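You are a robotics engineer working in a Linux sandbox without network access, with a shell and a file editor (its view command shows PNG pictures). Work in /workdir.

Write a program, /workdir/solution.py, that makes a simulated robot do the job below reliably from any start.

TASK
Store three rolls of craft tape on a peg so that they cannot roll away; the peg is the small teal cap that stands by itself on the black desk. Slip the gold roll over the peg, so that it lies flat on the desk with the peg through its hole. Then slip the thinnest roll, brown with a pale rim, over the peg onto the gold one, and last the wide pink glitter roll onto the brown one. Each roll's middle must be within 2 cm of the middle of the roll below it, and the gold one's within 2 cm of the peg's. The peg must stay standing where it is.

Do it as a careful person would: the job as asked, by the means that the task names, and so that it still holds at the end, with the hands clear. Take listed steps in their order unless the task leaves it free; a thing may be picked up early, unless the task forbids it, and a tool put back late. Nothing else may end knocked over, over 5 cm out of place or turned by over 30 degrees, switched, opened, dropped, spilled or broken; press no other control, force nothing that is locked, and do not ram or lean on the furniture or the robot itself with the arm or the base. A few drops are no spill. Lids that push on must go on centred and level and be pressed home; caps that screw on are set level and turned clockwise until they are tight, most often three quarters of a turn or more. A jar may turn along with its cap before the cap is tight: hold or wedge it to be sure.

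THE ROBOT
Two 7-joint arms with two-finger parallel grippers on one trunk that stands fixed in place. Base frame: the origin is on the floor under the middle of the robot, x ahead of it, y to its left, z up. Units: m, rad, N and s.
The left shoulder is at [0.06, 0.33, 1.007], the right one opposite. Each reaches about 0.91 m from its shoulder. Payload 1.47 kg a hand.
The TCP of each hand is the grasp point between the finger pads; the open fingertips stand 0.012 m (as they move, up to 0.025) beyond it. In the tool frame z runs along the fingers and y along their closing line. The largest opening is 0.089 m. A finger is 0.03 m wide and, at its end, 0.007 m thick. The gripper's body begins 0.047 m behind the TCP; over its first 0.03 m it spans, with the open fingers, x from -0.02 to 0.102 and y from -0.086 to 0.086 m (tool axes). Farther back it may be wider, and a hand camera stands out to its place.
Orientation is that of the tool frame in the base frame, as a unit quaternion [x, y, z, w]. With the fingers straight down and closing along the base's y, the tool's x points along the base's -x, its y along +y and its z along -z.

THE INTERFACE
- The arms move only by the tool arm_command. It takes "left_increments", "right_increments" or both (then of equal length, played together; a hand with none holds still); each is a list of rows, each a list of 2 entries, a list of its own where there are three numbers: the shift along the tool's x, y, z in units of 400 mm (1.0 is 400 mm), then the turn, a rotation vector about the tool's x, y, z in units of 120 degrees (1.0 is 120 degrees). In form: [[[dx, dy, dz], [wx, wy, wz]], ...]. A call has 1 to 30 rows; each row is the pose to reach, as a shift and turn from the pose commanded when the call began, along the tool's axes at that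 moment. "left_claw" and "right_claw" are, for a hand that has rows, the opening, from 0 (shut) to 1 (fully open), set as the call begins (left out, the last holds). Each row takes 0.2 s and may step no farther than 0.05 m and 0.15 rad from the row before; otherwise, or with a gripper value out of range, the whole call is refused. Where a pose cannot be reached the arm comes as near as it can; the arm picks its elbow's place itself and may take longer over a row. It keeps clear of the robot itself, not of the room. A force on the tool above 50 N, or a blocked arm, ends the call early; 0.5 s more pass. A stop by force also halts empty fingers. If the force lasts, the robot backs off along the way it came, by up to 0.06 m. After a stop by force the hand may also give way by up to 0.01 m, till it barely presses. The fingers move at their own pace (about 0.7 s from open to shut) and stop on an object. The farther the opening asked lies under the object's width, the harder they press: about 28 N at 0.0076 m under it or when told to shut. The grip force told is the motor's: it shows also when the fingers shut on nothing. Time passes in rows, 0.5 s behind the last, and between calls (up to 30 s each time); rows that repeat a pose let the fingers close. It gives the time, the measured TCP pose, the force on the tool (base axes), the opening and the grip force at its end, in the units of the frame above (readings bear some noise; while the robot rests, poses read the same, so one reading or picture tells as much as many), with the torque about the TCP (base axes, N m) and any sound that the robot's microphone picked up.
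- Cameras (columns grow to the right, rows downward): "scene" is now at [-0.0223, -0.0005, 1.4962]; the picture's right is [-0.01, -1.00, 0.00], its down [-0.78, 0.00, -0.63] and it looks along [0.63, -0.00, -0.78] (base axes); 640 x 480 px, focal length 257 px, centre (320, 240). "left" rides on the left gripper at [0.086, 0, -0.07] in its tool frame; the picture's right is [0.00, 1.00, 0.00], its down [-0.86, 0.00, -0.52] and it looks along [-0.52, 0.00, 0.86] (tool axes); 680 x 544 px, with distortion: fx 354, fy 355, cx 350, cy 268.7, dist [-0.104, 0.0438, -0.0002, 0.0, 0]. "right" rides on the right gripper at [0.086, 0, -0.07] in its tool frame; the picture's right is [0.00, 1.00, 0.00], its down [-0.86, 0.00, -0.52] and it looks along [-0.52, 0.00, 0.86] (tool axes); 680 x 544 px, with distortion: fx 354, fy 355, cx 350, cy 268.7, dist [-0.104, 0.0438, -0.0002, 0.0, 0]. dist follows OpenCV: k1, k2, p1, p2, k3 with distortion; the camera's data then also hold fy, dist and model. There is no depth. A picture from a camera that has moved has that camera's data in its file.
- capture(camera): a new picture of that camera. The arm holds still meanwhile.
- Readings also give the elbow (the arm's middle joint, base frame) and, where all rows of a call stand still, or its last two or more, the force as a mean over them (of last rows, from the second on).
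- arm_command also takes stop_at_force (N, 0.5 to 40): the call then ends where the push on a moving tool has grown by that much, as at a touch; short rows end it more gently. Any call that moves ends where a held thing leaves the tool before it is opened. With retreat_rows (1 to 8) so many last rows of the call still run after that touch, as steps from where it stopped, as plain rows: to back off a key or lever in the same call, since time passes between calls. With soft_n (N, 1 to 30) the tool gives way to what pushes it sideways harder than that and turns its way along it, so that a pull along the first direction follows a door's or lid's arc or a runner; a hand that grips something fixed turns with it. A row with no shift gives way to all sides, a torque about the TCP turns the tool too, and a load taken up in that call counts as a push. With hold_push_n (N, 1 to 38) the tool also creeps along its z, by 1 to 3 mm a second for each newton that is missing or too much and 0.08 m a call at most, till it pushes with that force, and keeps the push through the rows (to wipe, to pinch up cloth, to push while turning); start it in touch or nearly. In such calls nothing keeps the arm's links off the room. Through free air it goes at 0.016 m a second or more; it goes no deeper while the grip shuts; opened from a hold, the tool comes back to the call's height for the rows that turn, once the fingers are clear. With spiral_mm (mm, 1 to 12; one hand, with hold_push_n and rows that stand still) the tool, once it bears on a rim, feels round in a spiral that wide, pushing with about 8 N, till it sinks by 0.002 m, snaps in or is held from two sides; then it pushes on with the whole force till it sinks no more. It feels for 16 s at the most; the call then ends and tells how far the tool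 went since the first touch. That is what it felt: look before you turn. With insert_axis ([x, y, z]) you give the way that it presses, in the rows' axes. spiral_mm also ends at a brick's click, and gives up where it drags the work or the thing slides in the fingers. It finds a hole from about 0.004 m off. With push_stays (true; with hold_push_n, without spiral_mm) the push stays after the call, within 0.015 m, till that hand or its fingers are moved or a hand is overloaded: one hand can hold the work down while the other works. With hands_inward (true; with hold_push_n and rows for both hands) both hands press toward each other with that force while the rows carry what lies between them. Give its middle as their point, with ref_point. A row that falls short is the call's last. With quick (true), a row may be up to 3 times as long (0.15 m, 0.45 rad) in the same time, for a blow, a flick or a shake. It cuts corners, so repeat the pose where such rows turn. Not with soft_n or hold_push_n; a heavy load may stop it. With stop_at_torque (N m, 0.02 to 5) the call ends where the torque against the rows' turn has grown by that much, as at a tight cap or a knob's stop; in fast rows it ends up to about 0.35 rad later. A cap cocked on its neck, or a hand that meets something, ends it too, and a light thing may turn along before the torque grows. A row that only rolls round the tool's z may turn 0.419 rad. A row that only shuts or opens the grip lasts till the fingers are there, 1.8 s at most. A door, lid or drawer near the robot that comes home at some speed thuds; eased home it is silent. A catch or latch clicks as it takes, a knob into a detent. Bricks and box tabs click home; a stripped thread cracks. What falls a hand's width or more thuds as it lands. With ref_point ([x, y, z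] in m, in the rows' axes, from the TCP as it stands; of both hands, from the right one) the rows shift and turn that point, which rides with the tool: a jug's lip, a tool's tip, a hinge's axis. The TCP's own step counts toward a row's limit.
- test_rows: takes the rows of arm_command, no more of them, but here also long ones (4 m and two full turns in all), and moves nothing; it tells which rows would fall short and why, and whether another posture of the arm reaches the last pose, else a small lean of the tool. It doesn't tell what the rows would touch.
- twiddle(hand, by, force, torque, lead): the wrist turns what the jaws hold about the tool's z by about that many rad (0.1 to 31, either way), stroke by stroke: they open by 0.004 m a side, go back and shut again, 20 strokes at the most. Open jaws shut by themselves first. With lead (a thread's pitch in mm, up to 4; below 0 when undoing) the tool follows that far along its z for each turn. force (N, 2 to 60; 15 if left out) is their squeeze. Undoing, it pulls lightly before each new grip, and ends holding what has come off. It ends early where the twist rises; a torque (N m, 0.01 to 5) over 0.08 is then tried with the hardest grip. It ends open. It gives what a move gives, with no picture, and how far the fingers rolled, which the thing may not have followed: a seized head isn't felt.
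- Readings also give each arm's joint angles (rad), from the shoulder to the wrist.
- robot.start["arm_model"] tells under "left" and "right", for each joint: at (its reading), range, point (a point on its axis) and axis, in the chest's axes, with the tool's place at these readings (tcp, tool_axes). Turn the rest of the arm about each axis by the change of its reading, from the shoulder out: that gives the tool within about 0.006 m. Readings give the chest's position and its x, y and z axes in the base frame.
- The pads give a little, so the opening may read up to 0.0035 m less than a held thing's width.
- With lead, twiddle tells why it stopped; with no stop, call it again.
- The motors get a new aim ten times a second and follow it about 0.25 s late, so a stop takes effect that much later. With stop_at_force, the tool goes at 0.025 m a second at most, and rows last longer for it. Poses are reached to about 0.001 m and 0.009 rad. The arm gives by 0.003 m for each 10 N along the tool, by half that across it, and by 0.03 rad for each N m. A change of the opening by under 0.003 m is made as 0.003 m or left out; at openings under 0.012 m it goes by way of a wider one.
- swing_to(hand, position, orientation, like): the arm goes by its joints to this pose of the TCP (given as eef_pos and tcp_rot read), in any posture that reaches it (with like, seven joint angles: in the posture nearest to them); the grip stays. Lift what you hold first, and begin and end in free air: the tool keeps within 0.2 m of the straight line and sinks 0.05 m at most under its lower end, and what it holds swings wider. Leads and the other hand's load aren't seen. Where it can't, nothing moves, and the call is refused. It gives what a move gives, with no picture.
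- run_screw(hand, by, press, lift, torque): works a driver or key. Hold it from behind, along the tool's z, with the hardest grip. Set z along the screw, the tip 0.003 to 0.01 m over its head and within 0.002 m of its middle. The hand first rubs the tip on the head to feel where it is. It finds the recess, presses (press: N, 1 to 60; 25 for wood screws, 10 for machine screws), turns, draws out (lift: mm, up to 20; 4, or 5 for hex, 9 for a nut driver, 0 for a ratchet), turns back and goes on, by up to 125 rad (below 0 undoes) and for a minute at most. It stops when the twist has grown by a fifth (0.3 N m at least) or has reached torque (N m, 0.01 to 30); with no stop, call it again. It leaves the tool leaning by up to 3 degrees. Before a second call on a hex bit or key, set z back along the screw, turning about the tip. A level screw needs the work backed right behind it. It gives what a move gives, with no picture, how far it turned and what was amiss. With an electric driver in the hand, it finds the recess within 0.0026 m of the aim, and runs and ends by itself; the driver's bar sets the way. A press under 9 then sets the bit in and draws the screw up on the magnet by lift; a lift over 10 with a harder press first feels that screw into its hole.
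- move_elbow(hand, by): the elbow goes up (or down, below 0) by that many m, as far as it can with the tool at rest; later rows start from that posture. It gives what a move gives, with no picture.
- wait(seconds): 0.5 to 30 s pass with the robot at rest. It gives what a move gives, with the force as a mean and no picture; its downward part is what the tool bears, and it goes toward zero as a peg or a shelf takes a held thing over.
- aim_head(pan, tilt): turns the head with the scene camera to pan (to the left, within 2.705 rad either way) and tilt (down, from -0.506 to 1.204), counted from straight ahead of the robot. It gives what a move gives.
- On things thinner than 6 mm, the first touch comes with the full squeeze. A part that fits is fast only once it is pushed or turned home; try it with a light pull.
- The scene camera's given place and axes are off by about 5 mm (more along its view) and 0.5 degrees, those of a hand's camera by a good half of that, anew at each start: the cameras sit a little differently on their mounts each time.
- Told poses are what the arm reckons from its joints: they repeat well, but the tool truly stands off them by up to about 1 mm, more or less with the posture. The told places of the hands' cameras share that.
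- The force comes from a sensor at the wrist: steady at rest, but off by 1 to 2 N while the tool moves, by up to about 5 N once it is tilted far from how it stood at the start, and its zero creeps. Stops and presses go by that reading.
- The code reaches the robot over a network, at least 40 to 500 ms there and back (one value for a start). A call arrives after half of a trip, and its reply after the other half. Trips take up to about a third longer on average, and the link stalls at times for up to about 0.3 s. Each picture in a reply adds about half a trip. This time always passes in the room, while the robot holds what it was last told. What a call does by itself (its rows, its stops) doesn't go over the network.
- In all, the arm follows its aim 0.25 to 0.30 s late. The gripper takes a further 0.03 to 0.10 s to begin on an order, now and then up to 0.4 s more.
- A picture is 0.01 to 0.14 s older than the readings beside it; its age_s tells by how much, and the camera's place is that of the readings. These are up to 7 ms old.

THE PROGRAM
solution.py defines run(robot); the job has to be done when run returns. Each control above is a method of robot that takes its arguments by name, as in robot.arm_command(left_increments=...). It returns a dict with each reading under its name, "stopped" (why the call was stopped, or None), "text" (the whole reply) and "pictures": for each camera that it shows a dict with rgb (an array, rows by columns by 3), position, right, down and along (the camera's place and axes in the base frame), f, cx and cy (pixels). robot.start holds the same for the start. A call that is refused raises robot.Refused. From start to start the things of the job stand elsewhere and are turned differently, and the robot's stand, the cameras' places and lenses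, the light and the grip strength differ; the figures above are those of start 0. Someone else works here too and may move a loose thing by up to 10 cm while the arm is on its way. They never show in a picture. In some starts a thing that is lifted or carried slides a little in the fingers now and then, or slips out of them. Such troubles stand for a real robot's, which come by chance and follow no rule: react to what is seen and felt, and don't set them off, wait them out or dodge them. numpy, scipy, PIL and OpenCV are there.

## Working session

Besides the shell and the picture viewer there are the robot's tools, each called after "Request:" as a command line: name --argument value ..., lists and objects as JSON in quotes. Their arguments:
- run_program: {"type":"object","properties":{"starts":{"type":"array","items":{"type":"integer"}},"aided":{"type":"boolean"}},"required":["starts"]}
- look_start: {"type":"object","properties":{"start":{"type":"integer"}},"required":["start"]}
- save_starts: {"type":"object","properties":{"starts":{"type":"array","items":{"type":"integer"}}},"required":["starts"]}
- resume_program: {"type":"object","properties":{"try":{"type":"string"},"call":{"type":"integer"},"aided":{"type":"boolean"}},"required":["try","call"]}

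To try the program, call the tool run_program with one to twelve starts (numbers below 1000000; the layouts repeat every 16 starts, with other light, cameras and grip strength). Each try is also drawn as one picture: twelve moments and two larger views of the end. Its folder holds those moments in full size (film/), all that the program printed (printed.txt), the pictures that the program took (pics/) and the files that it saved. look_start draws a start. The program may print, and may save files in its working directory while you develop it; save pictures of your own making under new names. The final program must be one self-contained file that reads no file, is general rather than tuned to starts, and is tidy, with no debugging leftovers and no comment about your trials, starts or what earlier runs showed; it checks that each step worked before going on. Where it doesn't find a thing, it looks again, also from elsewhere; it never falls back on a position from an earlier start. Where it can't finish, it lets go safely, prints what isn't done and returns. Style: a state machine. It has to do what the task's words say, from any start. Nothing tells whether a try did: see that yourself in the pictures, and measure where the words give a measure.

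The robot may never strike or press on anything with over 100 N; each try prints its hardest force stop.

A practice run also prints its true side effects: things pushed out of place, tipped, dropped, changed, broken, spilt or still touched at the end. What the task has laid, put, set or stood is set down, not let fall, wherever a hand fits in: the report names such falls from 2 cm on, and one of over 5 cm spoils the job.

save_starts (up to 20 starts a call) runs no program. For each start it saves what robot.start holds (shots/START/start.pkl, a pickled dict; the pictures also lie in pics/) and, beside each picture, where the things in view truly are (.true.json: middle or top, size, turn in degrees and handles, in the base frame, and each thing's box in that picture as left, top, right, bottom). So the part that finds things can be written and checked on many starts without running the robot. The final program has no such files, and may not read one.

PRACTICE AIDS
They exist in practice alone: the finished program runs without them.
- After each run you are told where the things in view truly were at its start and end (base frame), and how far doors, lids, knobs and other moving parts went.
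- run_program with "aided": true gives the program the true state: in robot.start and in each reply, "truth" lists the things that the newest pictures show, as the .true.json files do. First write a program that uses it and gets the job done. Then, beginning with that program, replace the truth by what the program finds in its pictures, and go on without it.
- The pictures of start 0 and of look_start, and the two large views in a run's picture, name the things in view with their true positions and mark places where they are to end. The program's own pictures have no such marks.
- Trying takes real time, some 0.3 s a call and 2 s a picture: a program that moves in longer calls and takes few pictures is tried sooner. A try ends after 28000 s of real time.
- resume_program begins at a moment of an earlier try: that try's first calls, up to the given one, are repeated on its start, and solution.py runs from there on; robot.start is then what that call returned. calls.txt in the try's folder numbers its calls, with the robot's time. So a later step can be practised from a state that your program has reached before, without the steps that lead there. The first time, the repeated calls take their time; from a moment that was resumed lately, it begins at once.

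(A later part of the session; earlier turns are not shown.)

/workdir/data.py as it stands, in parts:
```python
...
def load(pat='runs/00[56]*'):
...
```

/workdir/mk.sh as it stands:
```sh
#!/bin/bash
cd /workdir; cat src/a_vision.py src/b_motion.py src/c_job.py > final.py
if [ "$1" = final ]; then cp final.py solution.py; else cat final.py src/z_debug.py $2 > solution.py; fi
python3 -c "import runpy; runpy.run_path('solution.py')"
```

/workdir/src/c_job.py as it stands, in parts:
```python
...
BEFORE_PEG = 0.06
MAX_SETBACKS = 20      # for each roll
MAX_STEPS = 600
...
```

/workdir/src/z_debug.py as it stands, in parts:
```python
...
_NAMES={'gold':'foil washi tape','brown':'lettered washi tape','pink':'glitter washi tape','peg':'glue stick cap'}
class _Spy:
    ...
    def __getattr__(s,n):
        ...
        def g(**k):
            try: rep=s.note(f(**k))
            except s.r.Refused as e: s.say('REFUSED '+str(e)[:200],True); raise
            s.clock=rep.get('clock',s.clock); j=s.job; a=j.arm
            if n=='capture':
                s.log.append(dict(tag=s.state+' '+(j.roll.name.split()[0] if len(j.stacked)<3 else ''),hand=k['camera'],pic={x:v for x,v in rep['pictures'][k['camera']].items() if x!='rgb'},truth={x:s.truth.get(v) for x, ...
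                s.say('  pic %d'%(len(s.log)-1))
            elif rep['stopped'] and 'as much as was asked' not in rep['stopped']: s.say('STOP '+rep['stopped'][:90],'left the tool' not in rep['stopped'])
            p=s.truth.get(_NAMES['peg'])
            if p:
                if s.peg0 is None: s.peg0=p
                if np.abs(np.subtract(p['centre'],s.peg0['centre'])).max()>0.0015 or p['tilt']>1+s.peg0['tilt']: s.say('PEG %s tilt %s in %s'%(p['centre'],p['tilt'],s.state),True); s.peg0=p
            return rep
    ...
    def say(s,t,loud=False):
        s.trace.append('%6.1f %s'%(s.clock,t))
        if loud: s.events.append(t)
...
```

```bash
cd /workdir && grep -n "" runs/007_start28/trace.txt | sed -n '60,150p' | cut -c1-220; wc -l runs/007_start28/calls.txt; head -5 runs/007_start28/calls.txt | cut -c1-300
```

```text
60:  72.2 carry gold  [('pink ', [0.727, 0.288]), ('brown', [0.678, 0.459])] peg [ 0.7401 -0.0494  0.785 ]
61:  76.2   pic 18
62:  76.2     locate gold roll ([0.3, -0.1, -0.5], 1.0, 0.04)
63:  76.2     locate peg ([0.1, -0.0, 0.3], 0.85, 0.1)
64:  78.3 align gold  [('pink ', [0.727, 0.288]), ('brown', [0.678, 0.459])] peg [ 0.7403 -0.0494  0.7854]
65:  78.3   pic 19
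66:  78.3     locate gold roll ([0.0, 0.2, 0.1], 1.0, 0.04)
67:  78.3     locate peg ([0.0, 0.1, 0.6], 0.81, 0.24)
68:  79.7   pic 20
69:  79.7     locate gold roll ([-0.0, 0.1, 0.4], 1.0, 0.04)
70:  79.7     locate peg ([-0.2, 0.1, 2.7], 0.94, 0.07)
71:  79.7    sag 0.0 here [ 0.7404 -0.0499  0.7912]
72:  79.7 gold  align err [0. 0.] tilt 0
73:  79.7 lower gold  [('pink ', [0.727, 0.288]), ('brown', [0.678, 0.459])] peg [ 0.74   -0.0492  0.7854]
74:  85.5 check gold  [('pink ', [0.727, 0.288]), ('brown', [0.678, 0.459])] peg [ 0.74   -0.0492  0.7854]
75:  88.5   pic 21
76:  88.5     locate peg ([-0.1, -0.2, 1.9], 1.0, 0.08)
77:  88.5     locate gold roll ([0.3, 0.2, 0.1], 1.0, 0.01)
78:  88.5 choose brown [('pink ', [0.727, 0.288]), ('brown', [0.678, 0.459])] peg [ 0.7398 -0.0494  0.7854]
79:  94.8    left pick [0.    0.205 0.785 0.06  0.411] put [ 0.    -0.509  0.785  0.06   0.552]
80:  94.8 calibrate brown [('pink ', [0.727, 0.288]), ('brown', [0.678, 0.459])] peg [ 0.7398 -0.0494  0.7854]
81:  99.9   pic 22
82:  99.9     locate peg ([-0.2, -0.3, 1.4], 1.0, 0.07)
83: 103.7   pic 23
84: 103.7     locate peg ([-0.7, 0.5, 1.2], 1.0, 0.06)
85: 106.3   pic 24
86: 106.3     locate peg ([-0.4, 0.5, 1.9], 1.0, 0.04)
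87: 106.3 choose brown [('pink ', [0.727, 0.288]), ('brown', [0.678, 0.459])] peg [ 0.7399 -0.0502  0.7854]
88: 106.3    left pick [0.    0.205 0.785 0.06  0.411] put [ 0.    -0.51   0.785  0.06   0.552]
89: 106.3 approach brown [('pink ', [0.727, 0.288]), ('brown', [0.678, 0.459])] peg [ 0.7399 -0.0502  0.7854]
90: 111.7   pic 25
91: 111.7 reach brown [('pink ', [0.727, 0.288]), ('brown', [0.68, 0.46])] peg [ 0.7399 -0.0502  0.7854]
92: 113.7   pic 26
93: 113.7     locate brown roll ([0.0, 0.1, 0.2], 1.0, 0.02)
94: 120.6   pic 27
95: 120.6     locate brown roll ([0.2, 0.6, 0.1], 1.0, 0.01)
96: 122.0 grasp brown [('pink ', [0.727, 0.288]), ('brown', [0.68, 0.46])] peg [ 0.7399 -0.0502  0.7854]
97: 123.7   pic 28
98: 123.7     locate brown roll ([-0.5, 0.0, -0.1], 1.0, 0.05)
99: 123.7 carry brown [('pink ', [0.727, 0.288])] peg [ 0.7399 -0.0502  0.7854]
100: 132.8   pic 29
101: 132.8     locate brown roll ([-1.7, -0.3, 0.2], 0.97, 0.08)
102: 132.8     locate peg ([-0.1, -0.4, -1.4], 0.75, 0.1)
103: 135.6 align brown [('pink ', [0.727, 0.288])] peg [ 0.7393 -0.0504  0.7854]
104: 135.6   pic 30
105: 135.6     locate brown roll ([1.0, 0.7, 0.1], 0.99, 0.07)
106: 135.6     locate peg ([0.7, 0.4, -0.3], 0.97, 0.13)
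107: 138.0   pic 31
108: 138.0     locate brown roll ([0.0, 0.2, -0.8], 1.0, 0.01)
109: 138.0     locate peg ([0.5, 0.0, -0.1], 1.0, 0.1)
110: 139.1   pic 32
111: 139.1     locate brown roll ([0.0, 0.3, -0.0], 1.0, 0.02)
112: 139.1     locate peg ([-0.1, -0.0, 0.2], 1.0, 0.11)
113: 141.3   pic 33
114: 141.3     locate brown roll ([-0.0, -0.5, -0.4], 1.0, 0.02)
115: 141.3     locate peg ([0.0, -0.3, -0.0], 1.0, 0.07)
116: 142.5   pic 34
117: 142.5     locate brown roll ([-0.1, -0.2, -0.0], 1.0, 0.02)
118: 142.5     locate peg ([0.0, -0.0, 0.0], 1.0, 0.07)
119: 145.1   pic 35
120: 145.1     locate brown roll ([-0.6, 0.3, -0.3], 0.92, 0.05)
121: 145.1     locate peg ([0.1, 0.0, 0.1], 1.0, 0.09)
122: 146.3    sag 1.3 here [ 0.74   -0.05    0.7913]
123: 146.3 brown align err [-2.  1.] tilt 7
124: 146.3 brown/align>SET_DOWN
125: 146.3 set_down brown [('pink ', [0.727, 0.288])] peg [ 0.7405 -0.0503  0.7854]
126: 155.7 choose brown [('pink ', [0.727, 0.288]), ('brown', [0.74, 0.04])] peg [ 0.7405 -0.0503  0.7854]
127: 155.7    left pick [ 0.    -0.403  0.785  0.06   0.516] put [ 0.    -0.51   0.785  0.06   0.553]
128: 155.7 approach brown [('pink ', [0.727, 0.288]), ('brown', [0.74, 0.04])] peg [ 0.7405 -0.0503  0.7854]
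129: 159.7   pic 36
130: 159.7 reach brown [('pink ', [0.727, 0.288]), ('brown', [0.739, 0.041])] peg [ 0.7405 -0.0503  0.7854]
131: 161.7   pic 37
132: 161.7     locate brown roll ([-0.2, 0.2, 0.0], 1.0, 0.01)
133: 168.6   pic 38
134: 168.6     locate brown roll ([0.1, -0.0, 0.1], 1.0, 0.01)
135: 170.0 grasp brown [('pink ', [0.727, 0.288]), ('brown', [0.739, 0.041])] peg [ 0.7405 -0.0503  0.7854]
136: 171.7   pic 39
137: 171.7     locate brown roll ([-0.0, -0.0, 0.5], 0.89, 0.13)
138: 171.7 carry brown [('pink ', [0.727, 0.288])] peg [ 0.7405 -0.0503  0.7854]
139: 175.6   pic 40
140: 175.6     locate brown roll ([0.1, -0.1, -0.3], 0.89, 0.13)
141: 175.6     locate peg ([2.7, -1.6, -8.2], 0.86, 0.13)
142: 178.8 align brown [('pink ', [0.727, 0.288])] peg [ 0.7407 -0.0505  0.7854]
143: 178.8   pic 41
144: 178.8     locate brown roll ([0.2, 0.2, 0.2], 0.92, 0.13)
145: 178.8     locate peg ([-0.0, 0.5, 0.7], 0.99, 0.03)
146: 181.2   pic 42
147: 181.2     locate brown roll ([-0.2, -0.3, 0.0], 0.92, 0.12)
148: 181.2     locate peg ([-0.2, -0.3, 0.2], 1.0, 0.08)
149: 182.4   pic 43
150: 182.4     locate brown roll ([0.0, 0.1, -0.2], 0.92, 0.12)
268 runs/007_start28/calls.txt
1 4.3 s swing_to
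2 7.6 s swing_to
3 7.8 s capture
4 8.7 s capture
5 11.7 s arm_command
```

```bash
cd /workdir && grep -n "" runs/007_start28/trace.txt | sed -n '150,260p' | cut -c1-200; ls runs/007_start28; cat runs/007_start28/printed.txt | cut -c1-600
```

```text
150: 182.4     locate brown roll ([0.0, 0.1, -0.2], 0.92, 0.12)
151: 182.4     locate peg ([-0.0, -0.0, 0.1], 1.0, 0.07)
152: 184.0   pic 44
153: 184.0     locate brown roll ([-0.1, -0.3, -0.1], 0.89, 0.13)
154: 184.0     locate peg ([-0.1, 0.1, 0.3], 1.0, 0.09)
155: 185.3   pic 45
156: 185.3     locate brown roll ([0.1, 0.1, 0.1], 0.9, 0.13)
157: 185.3     locate peg ([-0.0, -0.0, 0.4], 1.0, 0.09)
158: 185.3    sag 0.3 here [ 0.7392 -0.0496  0.7914]
159: 185.3 brown align err [-1.  0.] tilt 0
160: 185.3 lower brown [('pink ', [0.727, 0.288])] peg [ 0.7403 -0.0501  0.7854]
161: 190.2 check brown [('pink ', [0.727, 0.288])] peg [ 0.7403 -0.0501  0.7854]
162: 193.4   pic 46
163: 193.4     locate peg ([-0.2, 0.0, -0.7], 0.82, 0.14)
164: 193.4     locate brown roll ([-0.7, 0.1, 4.3], 0.88, 0.34)
165: 193.4 choose pink  [('pink ', [0.727, 0.288])] peg [ 0.7401 -0.0501  0.7854]
166: 193.4    left pick [ 0.    -0.062  0.785  0.06   0.447] put [ 0.    -0.51   0.785  0.06   0.551]
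167: 193.4 approach pink  [('pink ', [0.727, 0.288])] peg [ 0.7401 -0.0501  0.7854]
168: 198.6   pic 47
169: 198.6 reach pink  [('pink ', [0.728, 0.29])] peg [ 0.7401 -0.0501  0.7854]
170: 200.6   pic 48
171: 200.6     locate pink roll ([0.5, 0.4, -0.5], 1.0, 0.02)
172: 207.5   pic 49
173: 207.5     locate pink roll ([0.1, 0.5, -0.6], 1.0, 0.01)
174: 208.8 grasp pink  [('pink ', [0.729, 0.29])] peg [ 0.7401 -0.0501  0.7854]
175: 210.5   pic 50
176: 210.5     locate pink roll ([0.2, 0.4, -0.1], 0.94, 0.1)
177: 210.5 carry pink  [] peg [ 0.7401 -0.0501  0.7854]
178: 216.8   pic 51
179: 216.8     locate pink roll ([-0.2, 0.0, -0.3], 0.94, 0.09)
180: 216.8     locate peg ([-0.4, 0.4, 0.9], 0.74, 0.1)
181: 219.1 align pink  [] peg [ 0.74   -0.0499  0.7854]
182: 219.1   pic 52
183: 219.1     locate pink roll ([-0.3, -0.6, 0.2], 0.94, 0.1)
184: 219.1     locate peg ([0.1, -0.5, -0.8], 0.81, 0.08)
185: 220.7   pic 53
186: 220.7     locate pink roll ([0.2, 0.5, -0.1], 0.94, 0.1)
187: 220.7     locate peg ([0.2, 0.4, 0.6], 1.0, 0.12)
188: 222.0   pic 54
189: 222.0     locate pink roll ([-0.1, -0.3, 0.1], 0.93, 0.1)
190: 222.0     locate peg ([-0.0, -0.1, 0.4], 1.0, 0.08)
191: 223.4   pic 55
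192: 223.4     locate pink roll ([0.3, 0.7, 0.1], 0.96, 0.1)
193: 223.4     locate peg ([0.2, 0.5, 0.3], 1.0, 0.08)
194: 223.4    sag 0.1 here [ 0.7403 -0.0504  0.7917]
195: 223.4 pink  align err [0. 0.] tilt 0
196: 223.4 lower pink  [] peg [ 0.7405 -0.0497  0.7854]
197: 227.7 check pink  [] peg [ 0.7405 -0.0497  0.7854]
198: 230.1 pink /check:Hindered
199: 230.1 back_off pink  [] peg [ 0.7405 -0.0497  0.7854]
200: 232.8 pink /back_off:Hindered
201: 232.8 back_off pink  [] peg [ 0.7405 -0.0497  0.7854]
202: 234.8 pink /back_off:Hindered
203: 234.8 back_off pink  [] peg [ 0.7405 -0.0497  0.7854]
204: 236.8 pink /back_off:Hindered
205: 236.8 back_off pink  [] peg [ 0.7405 -0.0497  0.7854]
206: 244.1 choose pink  [] peg [ 0.7405 -0.0497  0.7854]
207: 244.1    left pick [ 0.    -0.062  0.785  0.06   0.447] put [ 0.    -0.51   0.785  0.06   0.551]
208: 244.1 survey pink  [] peg [ 0.7405 -0.0497  0.7854]
209: 246.4   pic 56
210: 249.5   pic 57
211: 249.5 choose pink  [('roll ', [0.755, -0.074]), ('roll ', [0.757, -0.034])] peg [ 0.7405 -0.0497  0.7854]
212: 252.7    left pick [ 2.485 -1.225  0.785  0.06   0.613] put [ 1.165 -0.509  0.785  0.06   0.551]
213: 252.7 approach pink  [('roll ', [0.755, -0.074]), ('roll ', [0.757, -0.034])] peg [ 0.7405 -0.0497  0.7854]
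214: 256.4   pic 58
215: 256.4 pink /approach>CHOOSE
216: 256.4 choose pink  [('roll ', [0.757, -0.034])] peg [ 0.7405 -0.0497  0.7854]
217: 261.7    right pick [1.298 0.751 0.785 0.06  0.54 ] put [0.    0.391 0.785 0.06  0.509]
218: 261.7 approach pink  [('roll ', [0.757, -0.034])] peg [ 0.7405 -0.0497  0.7854]
219: 265.8   pic 59
220: 265.8 pink /approach>CHOOSE
221: 265.8 choose pink  [] peg [ 0.7405 -0.0497  0.7854]
222: 265.8    right pick [1.298 0.751 0.785 0.06  0.54 ] put [0.    0.391 0.785 0.06  0.509]
223: 265.8 survey pink  [] peg [ 0.7405 -0.0497  0.7854]
224: 268.3   pic 60
225: 273.1   pic 61
226: 273.1 choose pink  [('roll ', [0.754, -0.074]), ('roll ', [0.757, -0.033])] peg [ 0.7405 -0.0497  0.7854]
227: 276.4    left pick [ 2.57  -1.225  0.785  0.06   0.613] put [ 1.165 -0.509  0.785  0.06   0.551]
228: 276.4 approach pink  [('roll ', [0.754, -0.074]), ('roll ', [0.757, -0.033])] peg [ 0.7405 -0.0497  0.7854]
229: 280.1   pic 62
230: 280.1 pink /approach>CHOOSE
231: 280.1 choose pink  [('roll ', [0.757, -0.033])] peg [ 0.7405 -0.0497  0.7854]
232: 285.4    right pick [1.289 0.751 0.785 0.06  0.541] put [0.    0.391 0.785 0.06  0.509]
233: 285.4 approach pink  [('roll ', [0.757, -0.033])] peg [ 0.7405 -0.0497  0.7854]
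234: 289.8   pic 63
235: 289.8 pink /approach>CHOOSE
236: 289.8 choose pink  [] peg [ 0.7405 -0.0497  0.7854]
237: 289.8    right pick [1.289 0.751 0.785 0.06  0.541] put [0.    0.391 0.785 0.06  0.509]
238: 289.8 survey pink  [] peg [ 0.7405 -0.0497  0.7854]
239: 292.3   pic 64
240: 296.3   pic 65
241: 296.3 choose pink  [('roll ', [0.754, -0.074])] peg [ 0.7405 -0.0497  0.7854]
242: 299.5    left pick [ 1.35  -1.051  0.785  0.06   0.597] put [ 0.    -0.509  0.785  0.06   0.551]
243: 299.5 approach pink  [('roll ', [0.754, -0.074])] peg [ 0.7405 -0.0497  0.7854]
244: 303.2   pic 66
245: 303.2 pink /approach>CHOOSE
246: 303.2 choose pink  [] peg [ 0.7405 -0.0497  0.7854]
247: 303.2    left pick [ 1.35  -1.051  0.785  0.06   0.597] put [ 0.    -0.509  0.785  0.06   0.551]
248: 303.2 survey pink  [] peg [ 0.7405 -0.0497  0.7854]
249: 307.2   pic 67
250: 310.3   pic 68
251: 310.3 choose pink  [('roll ', [0.755, -0.074])] peg [ 0.7405 -0.0497  0.7854]
252: 313.5    left pick [ 1.398 -1.05   0.785  0.06   0.597] put [ 0.    -0.509  0.785  0.06   0.551]
253: 313.5 approach pink  [('roll ', [0.755, -0.074])] peg [ 0.7405 -0.0497  0.7854]
254: 317.2   pic 69
255: 317.2 pink /approach>CHOOSE
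256: 317.2 choose pink  [] peg [ 0.7405 -0.0497  0.7854]
257: 317.2    left pick [ 1.398 -1.05   0.785  0.06   0.597] put [ 0.    -0.509  0.785  0.06   0.551]
258: 317.2 survey pink  [] peg [ 0.7405 -0.0497  0.7854]
259: 321.4   pic 70
260: 324.4   pic 71
calls.txt
film
film.png
log.pkl
pics
printed.txt
solution.py
trace.txt
Not on the peg: pink roll; too many attempts at the pink roll failed.
gold /carry:Dropped; gold /reach>CHOOSE; gold /approach>CHOOSE; brown align err [-2.  1.] tilt 7; brown/align>SET_DOWN; pink /check:Hindered; pink /back_off:Hindered; pink /back_off:Hindered; pink /back_off:Hindered; pink /approach>CHOOSE; pink /approach>CHOOSE; pink /approach>CHOOSE; pink /approach>CHOOSE; pink /approach>CHOOSE; pink /approach>CHOOSE; pink /approach>CHOOSE; pink /approach>CHOOSE; pink /approach>CHOOSE; pink /approach>CHOOSE; pink /approach>CHOOSE; pink /approach>CHOOSE; pink /approach>CHOOSE; pink /approach>CHOOSE; pink /approach>CHOOSE; pink /approach>CHOOSE; pink /approach>
```

View /workdir/runs/007_start28/film.png

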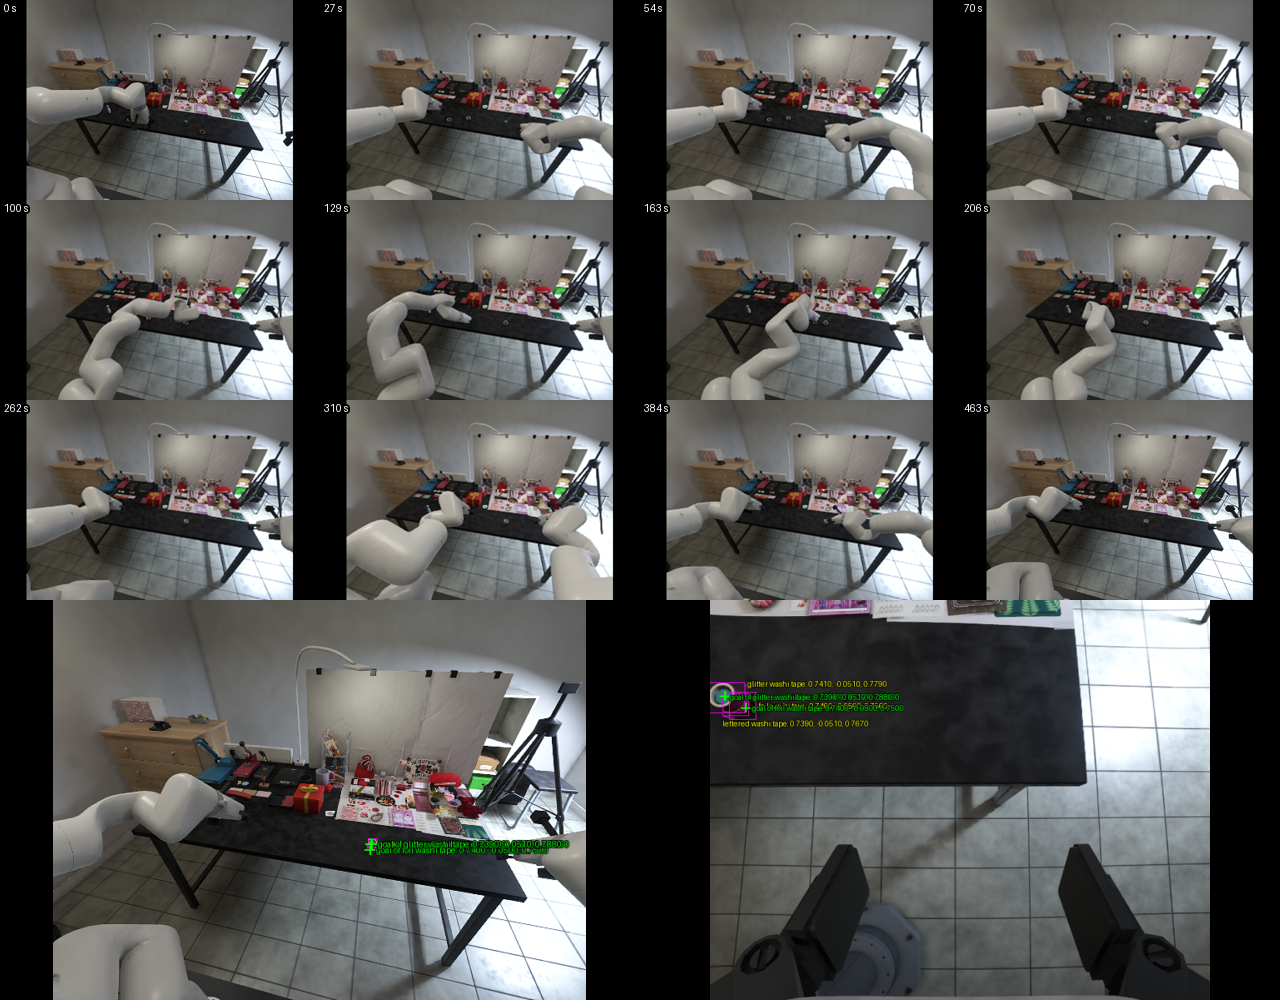

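```bash
cd /workdir && awk '$2>220 && $2<246' runs/007_start28/calls.txt; python3 - <<'E'
import pickle,numpy as np
s=pickle.load(open('shots/12/start.pkl','rb'))
m=s['arm_model']['left']
for k,v in m.items(): print(k,np.round(v,3).tolist() if not isinstance(v,str) else v)
E
```

```text
150 220.7 s arm_command
151 220.8 s capture
152 222.0 s arm_command
153 222.2 s capture
154 223.4 s arm_command
155 223.5 s capture
156 226.2 s arm_command
157 227.7 s arm_command
158 229.0 s arm_command
159 230.1 s arm_command
160 231.8 s arm_command
161 232.8 s arm_command
162 233.9 s arm_command
163 234.8 s arm_command
164 235.9 s arm_command
165 236.8 s arm_command
166 238.6 s arm_command
167 242.8 s swing_to
168 244.1 s swing_to
at [1.116, -0.589, -0.924, 2.252, -0.478, 1.304, -2.724]
range [[-3.054, 3.054], [-2.025, 2.059], [-3.054, 3.054], [-0.052, 3.159], [-3.054, 3.054], [-1.658, 3.107], [-3.054, 3.054]]
point [[0.06, 0.33, 0.0], [0.06, 0.33, 0.0], [-0.012, 0.476, 0.244], [0.038, 0.471, 0.261], [0.371, 0.362, 0.237], [0.371, 0.362, 0.237], [0.44, 0.331, 0.14]]
axis [[0.0, 0.0, -1.0], [0.898, 0.439, 0.0], [0.244, -0.499, -0.832], [0.25, 0.861, -0.444], [-0.882, 0.392, 0.264], [0.406, 0.914, 0.0], [-0.0, 0.0, 1.0]]Traceback (most recent call last):
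  File "<stdin>", line 4, in <module>
    return _wrapfunc(a, 'round', decimals=decimals, out=out)
    return _wrapit(obj, method, *args, **kwds)
    result = getattr(arr, method)(*args, **kwds)
numpy._core._exceptions._UFuncOutputCastingError: Cannot cast ufunc 'multiply' output from dtype('float64') to dtype('bool') with casting rule 'same_kind'
```

```bash
cd /workdir && cat > solution.py <<'E'
def run(robot):
    print(robot.start['text'][:1500])
    print(robot.start.keys())
E
```

```text
(no output)
```

Request:
resume_program --try "007_start28" --call 158

```text
start 28: the program ran to its end; ended at 229 s after 0 calls; force stops 0; side effects: none; picture: runs/008_start28/film.png
truly, at the start (base frame, m): foil washi tape middle [0.668, -0.185, 0.756], turned 42.0 degrees; desk front strip top [0.74, 0.2, 0.75], turned -90.0 degrees; lettered washi tape middle [0.68, 0.46, 0.754], turned -148.0 degrees; glitter washi tape middle [0.729, 0.29, 0.758], turned 23.0 degrees
truly, at the end (base frame, m): foil washi tape middle [0.74, -0.05, 0.756], turned 60.0 degrees; desk front strip top [0.74, 0.2, 0.75], turned -90.0 degrees; lettered washi tape middle [0.739, -0.051, 0.767], turned 180.0 degrees; glitter washi tape middle [0.741, -0.051, 0.779], turned -2.0 degrees; glue stick cap middle [0.74, -0.05, 0.767], turned -89.0 degrees; bead bracelet middle [0.96, -0.074, 0.755], turned -90.0 degrees; reading sticker middle [0.968, -0.006, 0.75], turned -90.0 degrees; blossom note pack middle [0.967, 0.069, 0.751], turned -90.0 degrees; flower ruler middle [1.001, -0.126, 0.751], turned -89.0 degrees; review notepad middle [0.979, -0.202, 0.752], turned -89.0 degrees; bouquet sticker middle [1.026, -0.066, 0.75], turned -90.0 degrees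; library card sticker middle [1.027, -0.011, 0.75], turned -90.0 degrees; torn sticker middle [0.945, 0.172, 0.75], turned -78.0 degrees; coffee sticker middle [1.027, 0.07, 0.751], turned -90.0 degrees; potion sticker middle [1.078, 0.016, 0.75], turned -90.0 degrees; love sticker middle [1.078, 0.068, 0.75], turned -90.0 degrees
truly, parts that move: ink pad lid turns from 0 (shut) to 180 (open) degrees: 180 at the start, 180 to 180 on the way, 180 at the end; stapler arm turns from 0 (shut) to 9 (open) degrees: -0 at the start, -0 to -0 on the way, -0 at the end
clock: 229.0
left_eef_pos: [0.7338, -0.0467, 0.8281]
left_tcp_rot: [0.893, -0.234, 0.372, 0.097]
left_ft_force: [0.4, 0.2, -1.3]
left_ft_torque: [-0.07, -0.08, -0.05]
left_grip_width: 0.0598
left_grip_force: 0.1
left_joint angles: [0.703, 1.431, -1.295, 0.541, -1.562, -0.815, 2.684]
left_elbow: [0.3158, 0.18, 1.0339]
left hand out of reach, approached as far as the arm can: row 3 (row 3: the arm is stretched; short by 0.01 m and 0.0 rad)
right_eef_pos: [0.5161, -0.4198, 1.0285]
right_tcp_rot: [0.946, 0.001, 0.325, 0.001]
right_ft_force: [-0.2, -0.1, -0.4]
right_ft_torque: [0.0, -0.06, 0.0]
right_grip_width: 0.0605
right_grip_force: 0.2
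right_joint angles: [0.332, -0.506, -0.56, 2.557, -0.281, 0.382, -0.033]
right_elbow: [-0.0279, -0.3898, 1.2849]
left joints allow a turn about the tool's z of: [5.76, -0.349]
chest position: [0.0001, 0.0001, 1.0069]
chest axes: [[1.0, 0.0, 0.0], [0.0, 1.0, 0.0], [0.0, 0.0, 1.0]]
head pan, tilt: [0.206, 0.609]
dict_keys(['stopped', 'text', 'clock', 'left_eef_pos', 'left_tcp_rot', 'left_ft_force', 'left_ft_torque', 'left_grip_width', 'left_grip_force', 'left_joint angles', 'left_elbow', 'left hand out of reach, approached as far as the arm can', 'right_eef_pos', 'right_tcp_rot', 'right_ft_force', 'right_ft_torque', 'right_grip_width', 'right_grip_force', 'right_joint angles', 'right_elbow', "left joints allow a turn about the tool's z of", 'chest position', 'chest axes', 'head pan, tilt', 'pictures', 'arm_model'])
```

```bash
cd /workdir && cat > solution.py <<'E'
def run(robot):
    def show(r): print(r['clock'],r['left_eef_pos'],r['left_tcp_rot'],r['left_joint angles'],r['left_elbow'],r['stopped'],[k for k in r if 'reach' in k or 'elbow ' in k])
    show(robot.start)
    for by in (0.1,0.3,0.3):
        try:
            r=robot.move_elbow(hand='left',by=by); show(r)
        except robot.Refused as e: print('refused',e)
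    print(r['text'][-900:])
E
```

```text
(no output)
```

Request:
resume_program --try "007_start28" --call 158

```text
start 28: the program ran to its end; ended at 232 s after 3 calls; force stops 0; side effects: none; picture: runs/009_start28/film.png
truly, at the start (base frame, m): foil washi tape middle [0.668, -0.185, 0.756], turned 42.0 degrees; desk front strip top [0.74, 0.2, 0.75], turned -90.0 degrees; lettered washi tape middle [0.68, 0.46, 0.754], turned -148.0 degrees; glitter washi tape middle [0.729, 0.29, 0.758], turned 23.0 degrees
truly, at the end (base frame, m): foil washi tape middle [0.74, -0.05, 0.756], turned 60.0 degrees; lettered washi tape middle [0.739, -0.051, 0.767], turned 180.0 degrees; glitter washi tape middle [0.741, -0.051, 0.779], turned -2.0 degrees; glue stick cap middle [0.74, -0.05, 0.767], turned -89.0 degrees; bead bracelet middle [0.96, -0.074, 0.755], turned -90.0 degrees; reading sticker middle [0.968, -0.006, 0.75], turned -90.0 degrees; blossom note pack middle [0.967, 0.069, 0.751], turned -90.0 degrees; flower ruler middle [1.001, -0.126, 0.751], turned -89.0 degrees; review notepad middle [0.979, -0.202, 0.752], turned -89.0 degrees; bouquet sticker middle [1.026, -0.066, 0.75], turned -90.0 degrees; library card sticker middle [1.027, -0.011, 0.75], turned -90.0 degrees; torn sticker middle [0.945, 0.172, 0.75], turned -78.0 degrees; chilli sticker sheet middle [0.989, -0.32, 0.75], its own corners [[0.898, -0.26, 0.75], [0.9, -0.383, 0.751], [1.079, -0.38, 0.75], [1.077, -0.257, 0.75]], 100% lying open; cushion sticker middle [1.085, -0.212, 0.75], turned -90.0 degrees; book coaster middle [1.122, -0.118, 0.752], turned -90.0 degrees; box lid middle [0.985, 0.295, 0.847], turned -90.0 degrees
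229.0 [0.7338, -0.0467, 0.8281] [0.893, -0.234, 0.372, 0.097] [0.703, 1.431, -1.295, 0.541, -1.562, -0.815, 2.684] [0.3158, 0.18, 1.0339] None ['left hand out of reach, approached as far as the arm can']
230.0 [0.734, -0.0467, 0.828] [0.893, -0.234, 0.372, 0.097] [0.703, 1.431, -1.295, 0.541, -1.562, -0.813, 2.684] [0.3158, 0.18, 1.0339] None ['left hand out of reach, approached as far as the arm can']
231.0 [0.734, -0.0467, 0.828] [0.893, -0.234, 0.372, 0.097] [0.703, 1.431, -1.295, 0.541, -1.562, -0.813, 2.684] [0.3158, 0.18, 1.0339] None ['left hand out of reach, approached as far as the arm can']
232.0 [0.734, -0.0467, 0.828] [0.893, -0.234, 0.372, 0.096] [0.703, 1.431, -1.295, 0.541, -1.562, -0.813, 2.684] [0.3158, 0.18, 1.0339] None ['left hand out of reach, approached as far as the arm can']
clock: 232.0
left_eef_pos: [0.734, -0.0467, 0.828]
left_tcp_rot: [0.893, -0.234, 0.372, 0.096]
left_ft_force: [0.2, -0.1, -1.5]
left_ft_torque: [-0.06, -0.12, -0.01]
left_grip_width: 0.0598
left_grip_force: 0.1
left_joint angles: [0.703, 1.431, -1.295, 0.541, -1.562, -0.813, 2.684]
left_elbow: [0.3158, 0.18, 1.0339]
left hand out of reach, approached as far as the arm can: row 1
right_eef_pos: [0.5161, -0.4198, 1.0285]
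right_tcp_rot: [0.946, 0.001, 0.325, 0.001]
right_ft_force: [-0.3, -0.3, -0.5]
right_ft_torque: [0.01, -0.07, 0.02]
right_grip_width: 0.0605
right_grip_force: 0.1
right_joint angles: [0.332, -0.506, -0.56, 2.557, -0.281, 0.382, -0.033]
right_elbow: [-0.0279, -0.3898, 1.2849]
chest position: [0.0001, 0.0001, 1.0069]
chest axes: [[1.0, 0.0, 0.0], [0.0, 1.0, 0.0], [0.0, 0.0, 1.0]]
head pan, tilt: [0.206, 0.609]
```

```bash
cd /workdir && python3 - <<'E'
import re
p='src/z_debug.py'; s=open(p).read()
s=s.replace("""            p=s.truth.get(_NAMES['peg'])
            if p:""","""            if n in('arm_command','swing_to'):
                h=k.get('hand') or ('left' if 'left_increments' in k else 'right')
                s.say('      J %s %s %s tcp %s%s'%(n[:5],h[0],rep[h+'_joint angles'],np.round(rep[h+'_eef_pos'],3).tolist(),''.join(' SHORT' for x in rep if 'out of reach' in x)))
            p=s.truth.get(_NAMES['peg'])
            if p:""")
open(p,'w').write(s)
E
sed -i 's/^MAX_SETBACKS = 20 /MAX_SETBACKS = 6 /' src/c_job.py; ./mk.sh dev
```

```text
(no output)
```

Request:
run_program --starts '[28,27,29]' --aided true

```text
start 28: the program ran to its end; ended at 274 s after 195 calls; force stops 0; side effects: none; picture: runs/010_start28/film.png
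truly, at the start (base frame, m): foil washi tape middle [0.668, -0.185, 0.756], turned 42.0 degrees; desk front strip top [0.74, 0.2, 0.75], turned -90.0 degrees; lettered washi tape middle [0.68, 0.46, 0.754], turned -148.0 degrees; glitter washi tape middle [0.729, 0.29, 0.758], turned 23.0 degrees
truly, at the end (base frame, m): foil washi tape middle [0.74, -0.051, 0.756], turned 47.0 degrees; desk front strip top [0.74, 0.2, 0.75], turned -90.0 degrees; lettered washi tape middle [0.74, -0.051, 0.767], turned -179.0 degrees; glitter washi tape middle [0.729, 0.29, 0.758], turned 23.0 degrees
truly, parts that move: ink pad lid turns from 0 (shut) to 180 (open) degrees: 180 at the start, 180 to 180 on the way, 180 at the end
Not on the peg: brown roll, pink roll; too many attempts at the brown roll failed.
gold /carry:Dropped; gold /reach>CHOOSE; gold /approach>CHOOSE; brown align err [-2.  0.] tilt 0; brown/align>SET_DOWN; brown align err [-2.  0.] tilt 1; brown/align>SET_DOWN; brown/align>SET_DOWN; brown/check:Hindered; brown/back_off:Hindered; brown/back_off:Hindered; brown/back_off:Hindered

start 27: the program ran to its end; ended at 131 s after 92 calls; force stops 0; side effects: none; picture: runs/010_start27/film.png
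truly, at the start (base frame, m): foil washi tape middle [0.715, -0.187, 0.756], turned 55.0 degrees; desk front strip top [0.74, 0.25, 0.75], turned -90.0 degrees; lettered washi tape middle [0.788, 0.07, 0.754], turned -6.0 degrees; glitter washi tape middle [0.86, 0.241, 0.758], turned -33.0 degrees; glue stick cap middle [0.74, 0.0, 0.767], turned -90.0 degrees
truly, at the end (base frame, m): foil washi tape middle [0.74, 0.001, 0.756], turned 68.0 degrees; desk front strip top [0.74, 0.25, 0.75], turned -90.0 degrees; lettered washi tape middle [0.74, 0.001, 0.767], turned -8.0 degrees; glitter washi tape middle [0.74, 0.0, 0.779], turned -53.0 degrees
truly, parts that move: ink pad lid turns from 0 (shut) to 180 (open) degrees: 180 at the start, 180 to 180 on the way, 180 at the end
The gold, brown and pink rolls are on the peg.

start 29: the program ran to its end; ended at 145 s after 88 calls; force stops 0; side effects: none; picture: runs/010_start29/film.png
truly, at the start (base frame, m): foil washi tape middle [0.665, -0.295, 0.756], turned 149.0 degrees; desk front strip top [0.74, 0.15, 0.75], turned -90.0 degrees; lettered washi tape middle [0.857, -0.019, 0.754], turned -74.0 degrees; glitter washi tape middle [0.796, 0.206, 0.758], turned -113.0 degrees; glue stick cap middle [0.74, -0.1, 0.767], turned -90.0 degrees
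truly, at the end (base frame, m): foil washi tape middle [0.74, -0.1, 0.756], turned 165.0 degrees; desk front strip top [0.74, 0.15, 0.75], turned -90.0 degrees; lettered washi tape middle [0.74, -0.1, 0.767], turned -75.0 degrees; glitter washi tape middle [0.74, -0.101, 0.779], turned -135.0 degrees; glue stick middle [0.74, 0.65, 0.791], turned -90.0 degrees
truly, parts that move: ink pad lid turns from 0 (shut) to 180 (open) degrees: 180 at the start, 180 to 180 on the way, 180 at the end
The gold, brown and pink rolls are on the peg.
```

```bash
cd /workdir && grep -E "J .* l |^ *[0-9.]+ [a-z_]+ (gold|brown|pink) +\[" runs/010_start28/trace.txt | cut -c1-120 | sed -E 's/ +/ /g; s/\[\(.*//' | awk 'NR<=95'
```

```text
 0.0 survey gold [] peg None
 4.3 J swing l [-0.051, -0.445, 0.269, 2.564, -0.08, 0.361, 0.297] tcp [0.517, 0.24, 1.028]
 7.6 choose gold 
 11.5 J arm_c l [0.059, -0.45, -0.278, 2.567, 0.061, 0.36, -0.283] tcp [0.516, 0.42, 1.028]
 11.5 calibrate gold 
 21.3 choose gold 
 21.3 approach gold 
 24.6 reach gold 
 33.5 grasp gold 
 35.5 carry gold 
 37.2 lost gold 
 41.7 choose gold 
 41.7 approach gold 
 43.6 reach gold 
 45.6 choose gold 
 45.6 approach gold 
 49.4 choose gold 
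 49.4 approach gold 
 51.4 reach gold 
 60.3 grasp gold 
 62.3 carry gold 
 67.9 align gold 
 69.3 lower gold 
 75.0 check gold 
 78.0 choose brown 
 84.4 calibrate brown 
 89.5 J arm_c l [0.274, 0.934, 0.51, 1.281, -1.428, 0.768, 1.555] tcp [0.733, -0.05, 0.858]
 93.2 J arm_c l [-0.297, 1.33, 1.187, 1.319, -0.96, 0.51, -0.363] tcp [0.736, -0.045, 0.858]
 95.7 J arm_c l [0.01, 0.948, 0.606, 1.415, -1.368, 0.264, 0.935] tcp [0.733, -0.046, 0.858]
 95.7 choose brown 
 95.7 approach brown 
 100.9 J arm_c l [-0.925, 0.311, 0.63, 2.169, -2.536, 0.075, 2.327] tcp [0.59, 0.44, 0.858]
 100.9 reach brown 
 102.9 J arm_c l [-0.639, 0.579, 0.358, 1.854, -2.354, 0.054, 2.124] tcp [0.674, 0.459, 0.826]
 104.3 J arm_c l [-0.641, 0.581, 0.363, 1.855, -2.356, 0.059, 2.126] tcp [0.674, 0.458, 0.824]
 108.7 J arm_c l [-0.723, 0.712, 0.473, 1.845, -2.491, 0.173, 2.176] tcp [0.673, 0.458, 0.776]
 109.8 J arm_c l [-0.721, 0.705, 0.469, 1.845, -2.484, 0.166, 2.173] tcp [0.674, 0.458, 0.779]
 109.8 grasp brown 
 111.8 J arm_c l [-0.716, 0.702, 0.466, 1.848, -2.473, 0.173, 2.173] tcp [0.674, 0.458, 0.778]
 111.8 carry brown 
 113.7 J arm_c l [-0.665, 0.579, 0.387, 1.869, -2.314, 0.075, 2.079] tcp [0.673, 0.458, 0.826]
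 116.8 J arm_c l [-0.665, 0.731, 0.684, 1.792, -2.635, -0.155, 1.89] tcp [0.656, 0.254, 0.824]
 120.7 J arm_c l [0.639, 0.848, -0.382, 1.408, -1.913, -0.311, 2.035] tcp [0.683, -0.017, 0.824]
 123.0 J arm_c l [0.637, 1.405, -1.038, 0.436, -1.868, -0.757, 2.777] tcp [0.732, -0.046, 0.824]
 123.0 align brown 
 124.2 J arm_c l [0.654, 1.389, -1.028, 0.485, -1.854, -0.749, 2.74] tcp [0.733, -0.046, 0.824] SHORT
 125.3 J arm_c l [0.681, 1.398, -1.098, 0.538, -1.751, -0.756, 2.688] tcp [0.733, -0.046, 0.819]
 127.1 J arm_c l [0.71, 1.415, -1.201, 0.579, -1.625, -0.778, 2.649] tcp [0.733, -0.047, 0.818]
 128.3 J arm_c l [0.688, 1.436, -1.244, 0.518, -1.609, -0.794, 2.695] tcp [0.734, -0.047, 0.82] SHORT
 129.8 J arm_c l [0.703, 1.435, -1.25, 0.552, -1.587, -0.794, 2.669] tcp [0.733, -0.047, 0.818]
 131.0 J arm_c l [0.703, 1.435, -1.25, 0.552, -1.587, -0.794, 2.669] tcp [0.733, -0.047, 0.818] SHORT
 132.6 J arm_c l [0.703, 1.435, -1.25, 0.552, -1.587, -0.794, 2.669] tcp [0.733, -0.047, 0.818]
 132.6 set_down brown 
 133.7 J arm_c l [0.703, 1.435, -1.25, 0.552, -1.587, -0.794, 2.669] tcp [0.733, -0.047, 0.818] SHORT
 135.3 J arm_c l [0.702, 1.424, -1.255, 0.546, -1.593, -0.806, 2.677] tcp [0.733, -0.047, 0.825]
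 137.2 J arm_c l [0.874, 1.251, -1.18, 1.244, -1.347, -0.777, 2.131] tcp [0.735, 0.043, 0.825]
 141.6 J arm_c l [0.876, 1.319, -1.136, 1.29, -1.203, -0.733, 1.998] tcp [0.735, 0.042, 0.779]
 143.2 J arm_c l [0.876, 1.319, -1.136, 1.29, -1.203, -0.733, 2.0] tcp [0.735, 0.042, 0.779]
 143.2 choose brown 
 143.2 approach brown 
 145.5 J arm_c l [0.876, 1.211, -1.211, 1.213, -1.421, -0.801, 2.201] tcp [0.736, 0.043, 0.858]
 147.2 J arm_c l [1.168, 1.073, -1.293, 1.836, -1.168, -0.857, 1.758] tcp [0.656, 0.076, 0.859]
 147.2 reach brown 
 149.4 J arm_c l [0.883, 1.23, -1.15, 1.278, -1.344, -0.749, 2.091] tcp [0.733, 0.042, 0.824]
 150.7 J arm_c l [0.878, 1.23, -1.15, 1.269, -1.351, -0.75, 2.098] tcp [0.734, 0.042, 0.826]
 155.2 J arm_c l [0.866, 1.29, -1.082, 1.309, -1.213, -0.702, 1.955] tcp [0.734, 0.042, 0.776]
 156.3 J arm_c l [0.866, 1.283, -1.082, 1.309, -1.223, -0.702, 1.962] tcp [0.734, 0.042, 0.778]
 156.3 grasp brown 
 158.5 J arm_c l [0.866, 1.283, -1.082, 1.309, -1.223, -0.702, 1.962] tcp [0.734, 0.042, 0.778]
 158.5 carry brown 
 160.5 J arm_c l [0.866, 1.203, -1.105, 1.276, -1.379, -0.723, 2.082] tcp [0.734, 0.042, 0.825]
 162.4 J arm_c l [1.035, 1.157, -1.117, 1.435, -1.309, -0.74, 1.967] tcp [0.682, -0.018, 0.826]
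 165.2 J arm_c l [0.654, 1.496, -1.524, 0.421, -1.389, -0.871, 2.78] tcp [0.733, -0.046, 0.824]
 165.2 align brown 
 166.4 J arm_c l [0.656, 1.496, -1.524, 0.421, -1.388, -0.871, 2.78] tcp [0.733, -0.046, 0.824] SHORT
 168.1 J arm_c l [0.721, 1.45, -1.339, 0.579, -1.485, -0.822, 2.651] tcp [0.734, -0.047, 0.82]
 169.3 J arm_c l [0.719, 1.45, -1.339, 0.578, -1.485, -0.822, 2.651] tcp [0.734, -0.046, 0.82] SHORT
 171.1 J arm_c l [0.719, 1.429, -1.264, 0.592, -1.552, -0.798, 2.639] tcp [0.734, -0.046, 0.82]
 172.3 J arm_c l [0.719, 1.429, -1.264, 0.592, -1.552, -0.798, 2.639] tcp [0.734, -0.046, 0.82] SHORT
 174.3 J arm_c l [0.712, 1.407, -1.183, 0.595, -1.628, -0.775, 2.635] tcp [0.733, -0.046, 0.819]
 175.5 J arm_c l [0.712, 1.407, -1.183, 0.595, -1.628, -0.775, 2.637] tcp [0.733, -0.046, 0.82] SHORT
 175.5 set_down brown 
 176.8 J arm_c l [0.707, 1.403, -1.192, 0.576, -1.635, -0.785, 2.656] tcp [0.733, -0.047, 0.825]
 178.7 J arm_c l [0.869, 1.215, -1.124, 1.262, -1.382, -0.733, 2.112] tcp [0.734, 0.042, 0.826]
 183.0 J arm_c l [0.866, 1.283, -1.086, 1.3, -1.236, -0.7, 1.981] tcp [0.734, 0.042, 0.78]
 184.5 J arm_c l [0.866, 1.283, -1.086, 1.3, -1.236, -0.7, 1.981] tcp [0.734, 0.042, 0.78]
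 184.5 choose brown 
 184.5 approach brown 
 186.8 J arm_c l [0.86, 1.166, -1.136, 1.216, -1.487, -0.754, 2.203] tcp [0.735, 0.042, 0.858]
 188.5 J arm_c l [1.148, 1.014, -1.239, 1.847, -1.187, -0.803, 1.723] tcp [0.656, 0.076, 0.858]
 188.5 reach brown 
 190.5 J arm_c l [0.862, 1.194, -1.093, 1.271, -1.4, -0.716, 2.096] tcp [0.733, 0.041, 0.825]
 191.8 J arm_c l [0.859, 1.196, -1.091, 1.265, -1.403, -0.716, 2.1] tcp [0.734, 0.042, 0.825]
 196.3 J arm_c l [0.841, 1.253, -1.021, 1.309, -1.258, -0.665, 1.943] tcp [0.734, 0.043, 0.775]
 197.4 J arm_c l [0.841, 1.246, -1.021, 1.309, -1.269, -0.665, 1.95] tcp [0.734, 0.043, 0.779]
```

```bash
cd /workdir && for r in 27 29; do echo == $r; grep -E "J |^ *[0-9.]+ [a-z_]+ (gold|brown|pink) +\[" runs/010_start$r/trace.txt | sed -E 's/ +/ /g; s/\[\(.*//' | awk '/ J /{ if(st=="calibrate"||st=="approach"||st=="carry"||st=="choose"||st=="survey") print st, $0; next}{st=$2}' | sed -E 's/ J arm_c//; s/,//g' | cut -c1-110; done
```

```text
== 27
survey  3.8 J swing l [-0.019 -0.443 0.236 2.562 -0.106 0.365 0.312] tcp [0.517 0.24 1.028]
survey  7.0 J swing r [-0.035 -0.447 0.253 2.566 -0.098 0.36 0.312] tcp [0.517 -0.24 1.028]
choose  11.2 l [0.08 -0.454 -0.302 2.564 0.038 0.365 -0.269] tcp [0.516 0.421 1.028]
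calibrate  14.8 r [0.126 0.829 0.367 1.452 0.716 0.382 -1.365] tcp [0.738 0.0 0.857]
calibrate  18.3 r [1.274 1.185 -1.049 1.456 0.735 0.386 0.447] tcp [0.736 0.003 0.858]
calibrate  20.7 r [0.634 0.778 -0.124 1.587 0.822 -0.007 -0.698] tcp [0.737 -0.002 0.858]
approach  23.6 r [-0.279 0.433 0.66 2.339 0.653 -0.442 -0.71] tcp [0.628 -0.207 0.856]
carry  35.4 r [0.0 0.656 0.384 1.981 0.719 -0.346 -0.791] tcp [0.709 -0.188 0.825]
carry  38.0 r [0.326 0.703 0.284 1.868 0.749 -0.283 -0.789] tcp [0.681 -0.028 0.824]
carry  39.9 r [0.541 0.838 0.003 1.585 0.773 -0.091 -0.705] tcp [0.735 -0.002 0.825]
approach  52.0 r [0.599 0.766 -0.086 1.611 0.744 -0.024 -0.637] tcp [0.735 -0.002 0.858]
approach  53.3 r [0.642 0.75 -0.075 1.642 0.731 -0.037 -0.635] tcp [0.712 0.027 0.856]
carry  66.4 r [0.677 1.094 -0.225 1.145 0.62 0.159 -0.424] tcp [0.783 0.066 0.824]
carry  68.7 r [0.658 0.742 -0.005 1.787 0.698 -0.216 -0.545] tcp [0.67 0.035 0.824]
carry  70.2 r [0.354 0.693 0.218 1.902 0.553 -0.279 -0.588] tcp [0.681 -0.028 0.824]
carry  72.2 r [0.499 0.827 0.033 1.623 0.572 -0.117 -0.543] tcp [0.734 -0.004 0.825]
choose  82.0 r [0.546 0.759 -0.037 1.637 0.562 -0.052 -0.499] tcp [0.735 -0.003 0.858]
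choose  86.6 r [0.225 -0.478 -0.449 2.56 -0.138 0.375 -0.133] tcp [0.516 -0.419 1.028]
calibrate  91.2 l [0.223 0.843 0.45 1.412 -1.419 0.717 1.621] tcp [0.734 -0.001 0.858]
calibrate  94.7 l [-0.417 1.276 1.157 1.436 -0.958 0.456 -0.325] tcp [0.741 0.008 0.857]
calibrate  97.0 l [-0.026 0.869 0.52 1.506 -1.375 0.188 1.011] tcp [0.738 0.004 0.858]
approach  100.1 l [-0.297 0.733 0.361 1.651 -1.408 0.084 1.148] tcp [0.774 0.254 0.858]
carry  112.7 l [-0.26 1.073 0.485 1.237 -1.206 0.234 0.812] tcp [0.856 0.242 0.824]
carry  116.5 l [0.012 0.747 0.38 1.676 -1.873 0.077 1.587] tcp [0.682 0.031 0.825]
carry  118.4 l [0.047 0.904 0.407 1.48 -1.47 0.124 1.145] tcp [0.734 0.004 0.824]
== 29
survey  4.2 J swing l [-0.061 -0.449 0.278 2.562 -0.061 0.368 0.284] tcp [0.517 0.24 1.028]
survey  8.1 J swing r [-0.03 -0.443 0.246 2.56 -0.105 0.367 0.316] tcp [0.517 -0.24 1.028]
choose  12.5 l [0.044 -0.442 -0.258 2.555 0.082 0.37 -0.291] tcp [0.518 0.42 1.029]
calibrate  15.8 r [0.126 0.675 0.185 1.63 1.072 0.412 -1.616] tcp [0.735 -0.098 0.858]
calibrate  19.7 r [1.295 1.145 -1.098 1.663 0.927 0.328 0.279] tcp [0.732 -0.096 0.858]
calibrate  22.3 r [0.527 0.681 -0.082 1.703 1.213 -0.068 -1.079] tcp [0.734 -0.098 0.859]
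approach  25.9 r [-0.813 0.389 1.061 2.58 0.663 -0.572 -0.726] tcp [0.573 -0.297 0.858]
carry  39.0 r [-0.494 0.625 0.759 2.232 0.74 -0.543 -0.902] tcp [0.658 -0.294 0.825]
carry  41.9 r [-0.054 0.7 0.621 1.979 0.929 -0.449 -1.08] tcp [0.677 -0.12 0.824]
carry  44.2 r [0.319 0.756 0.185 1.686 1.154 -0.201 -1.148] tcp [0.733 -0.102 0.824]
approach  56.7 r [0.527 0.677 -0.087 1.716 1.169 -0.061 -1.038] tcp [0.733 -0.101 0.858]
approach  58.4 r [0.684 0.853 -0.305 1.475 0.998 0.106 -0.766] tcp [0.774 -0.046 0.858]
carry  71.8 r [0.604 1.251 -0.428 0.895 0.812 0.312 -0.44] tcp [0.85 -0.021 0.824]
carry  74.7 r [0.25 0.681 0.389 1.918 0.969 -0.407 -0.942] tcp [0.669 -0.064 0.825]
carry  76.4 r [0.014 0.66 0.51 2.025 0.771 -0.412 -0.878] tcp [0.676 -0.12 0.825]
carry  78.7 r [0.284 0.747 0.202 1.747 0.89 -0.22 -0.902] tcp [0.734 -0.102 0.825]
choose  90.1 r [0.396 0.663 0.052 1.772 0.895 -0.127 -0.836] tcp [0.733 -0.102 0.858]
choose  94.2 r [0.18 -0.463 -0.405 2.557 -0.061 0.37 -0.197] tcp [0.517 -0.421 1.028]
calibrate  99.8 l [0.372 1.035 0.51 1.107 -1.382 0.798 1.461] tcp [0.732 -0.1 0.857]
calibrate  103.6 l [-0.143 1.389 1.204 1.133 -0.927 0.574 -0.44] tcp [0.739 -0.093 0.858]
calibrate  106.3 l [0.093 1.059 0.663 1.258 -1.292 0.332 0.785] tcp [0.736 -0.098 0.858]
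approach  110.3 l [-0.332 0.581 0.414 1.843 -1.878 0.061 1.623] tcp [0.705 0.223 0.858]
carry  123.5 l [-0.25 0.88 0.412 1.517 -1.518 0.124 1.201] tcp [0.79 0.207 0.824]
carry  127.7 l [0.073 0.897 0.518 1.529 -1.599 0.18 1.213] tcp [0.683 -0.064 0.825]
carry  129.9 l [0.12 1.103 0.609 1.244 -1.356 0.29 0.864] tcp [0.733 -0.096 0.824]
```

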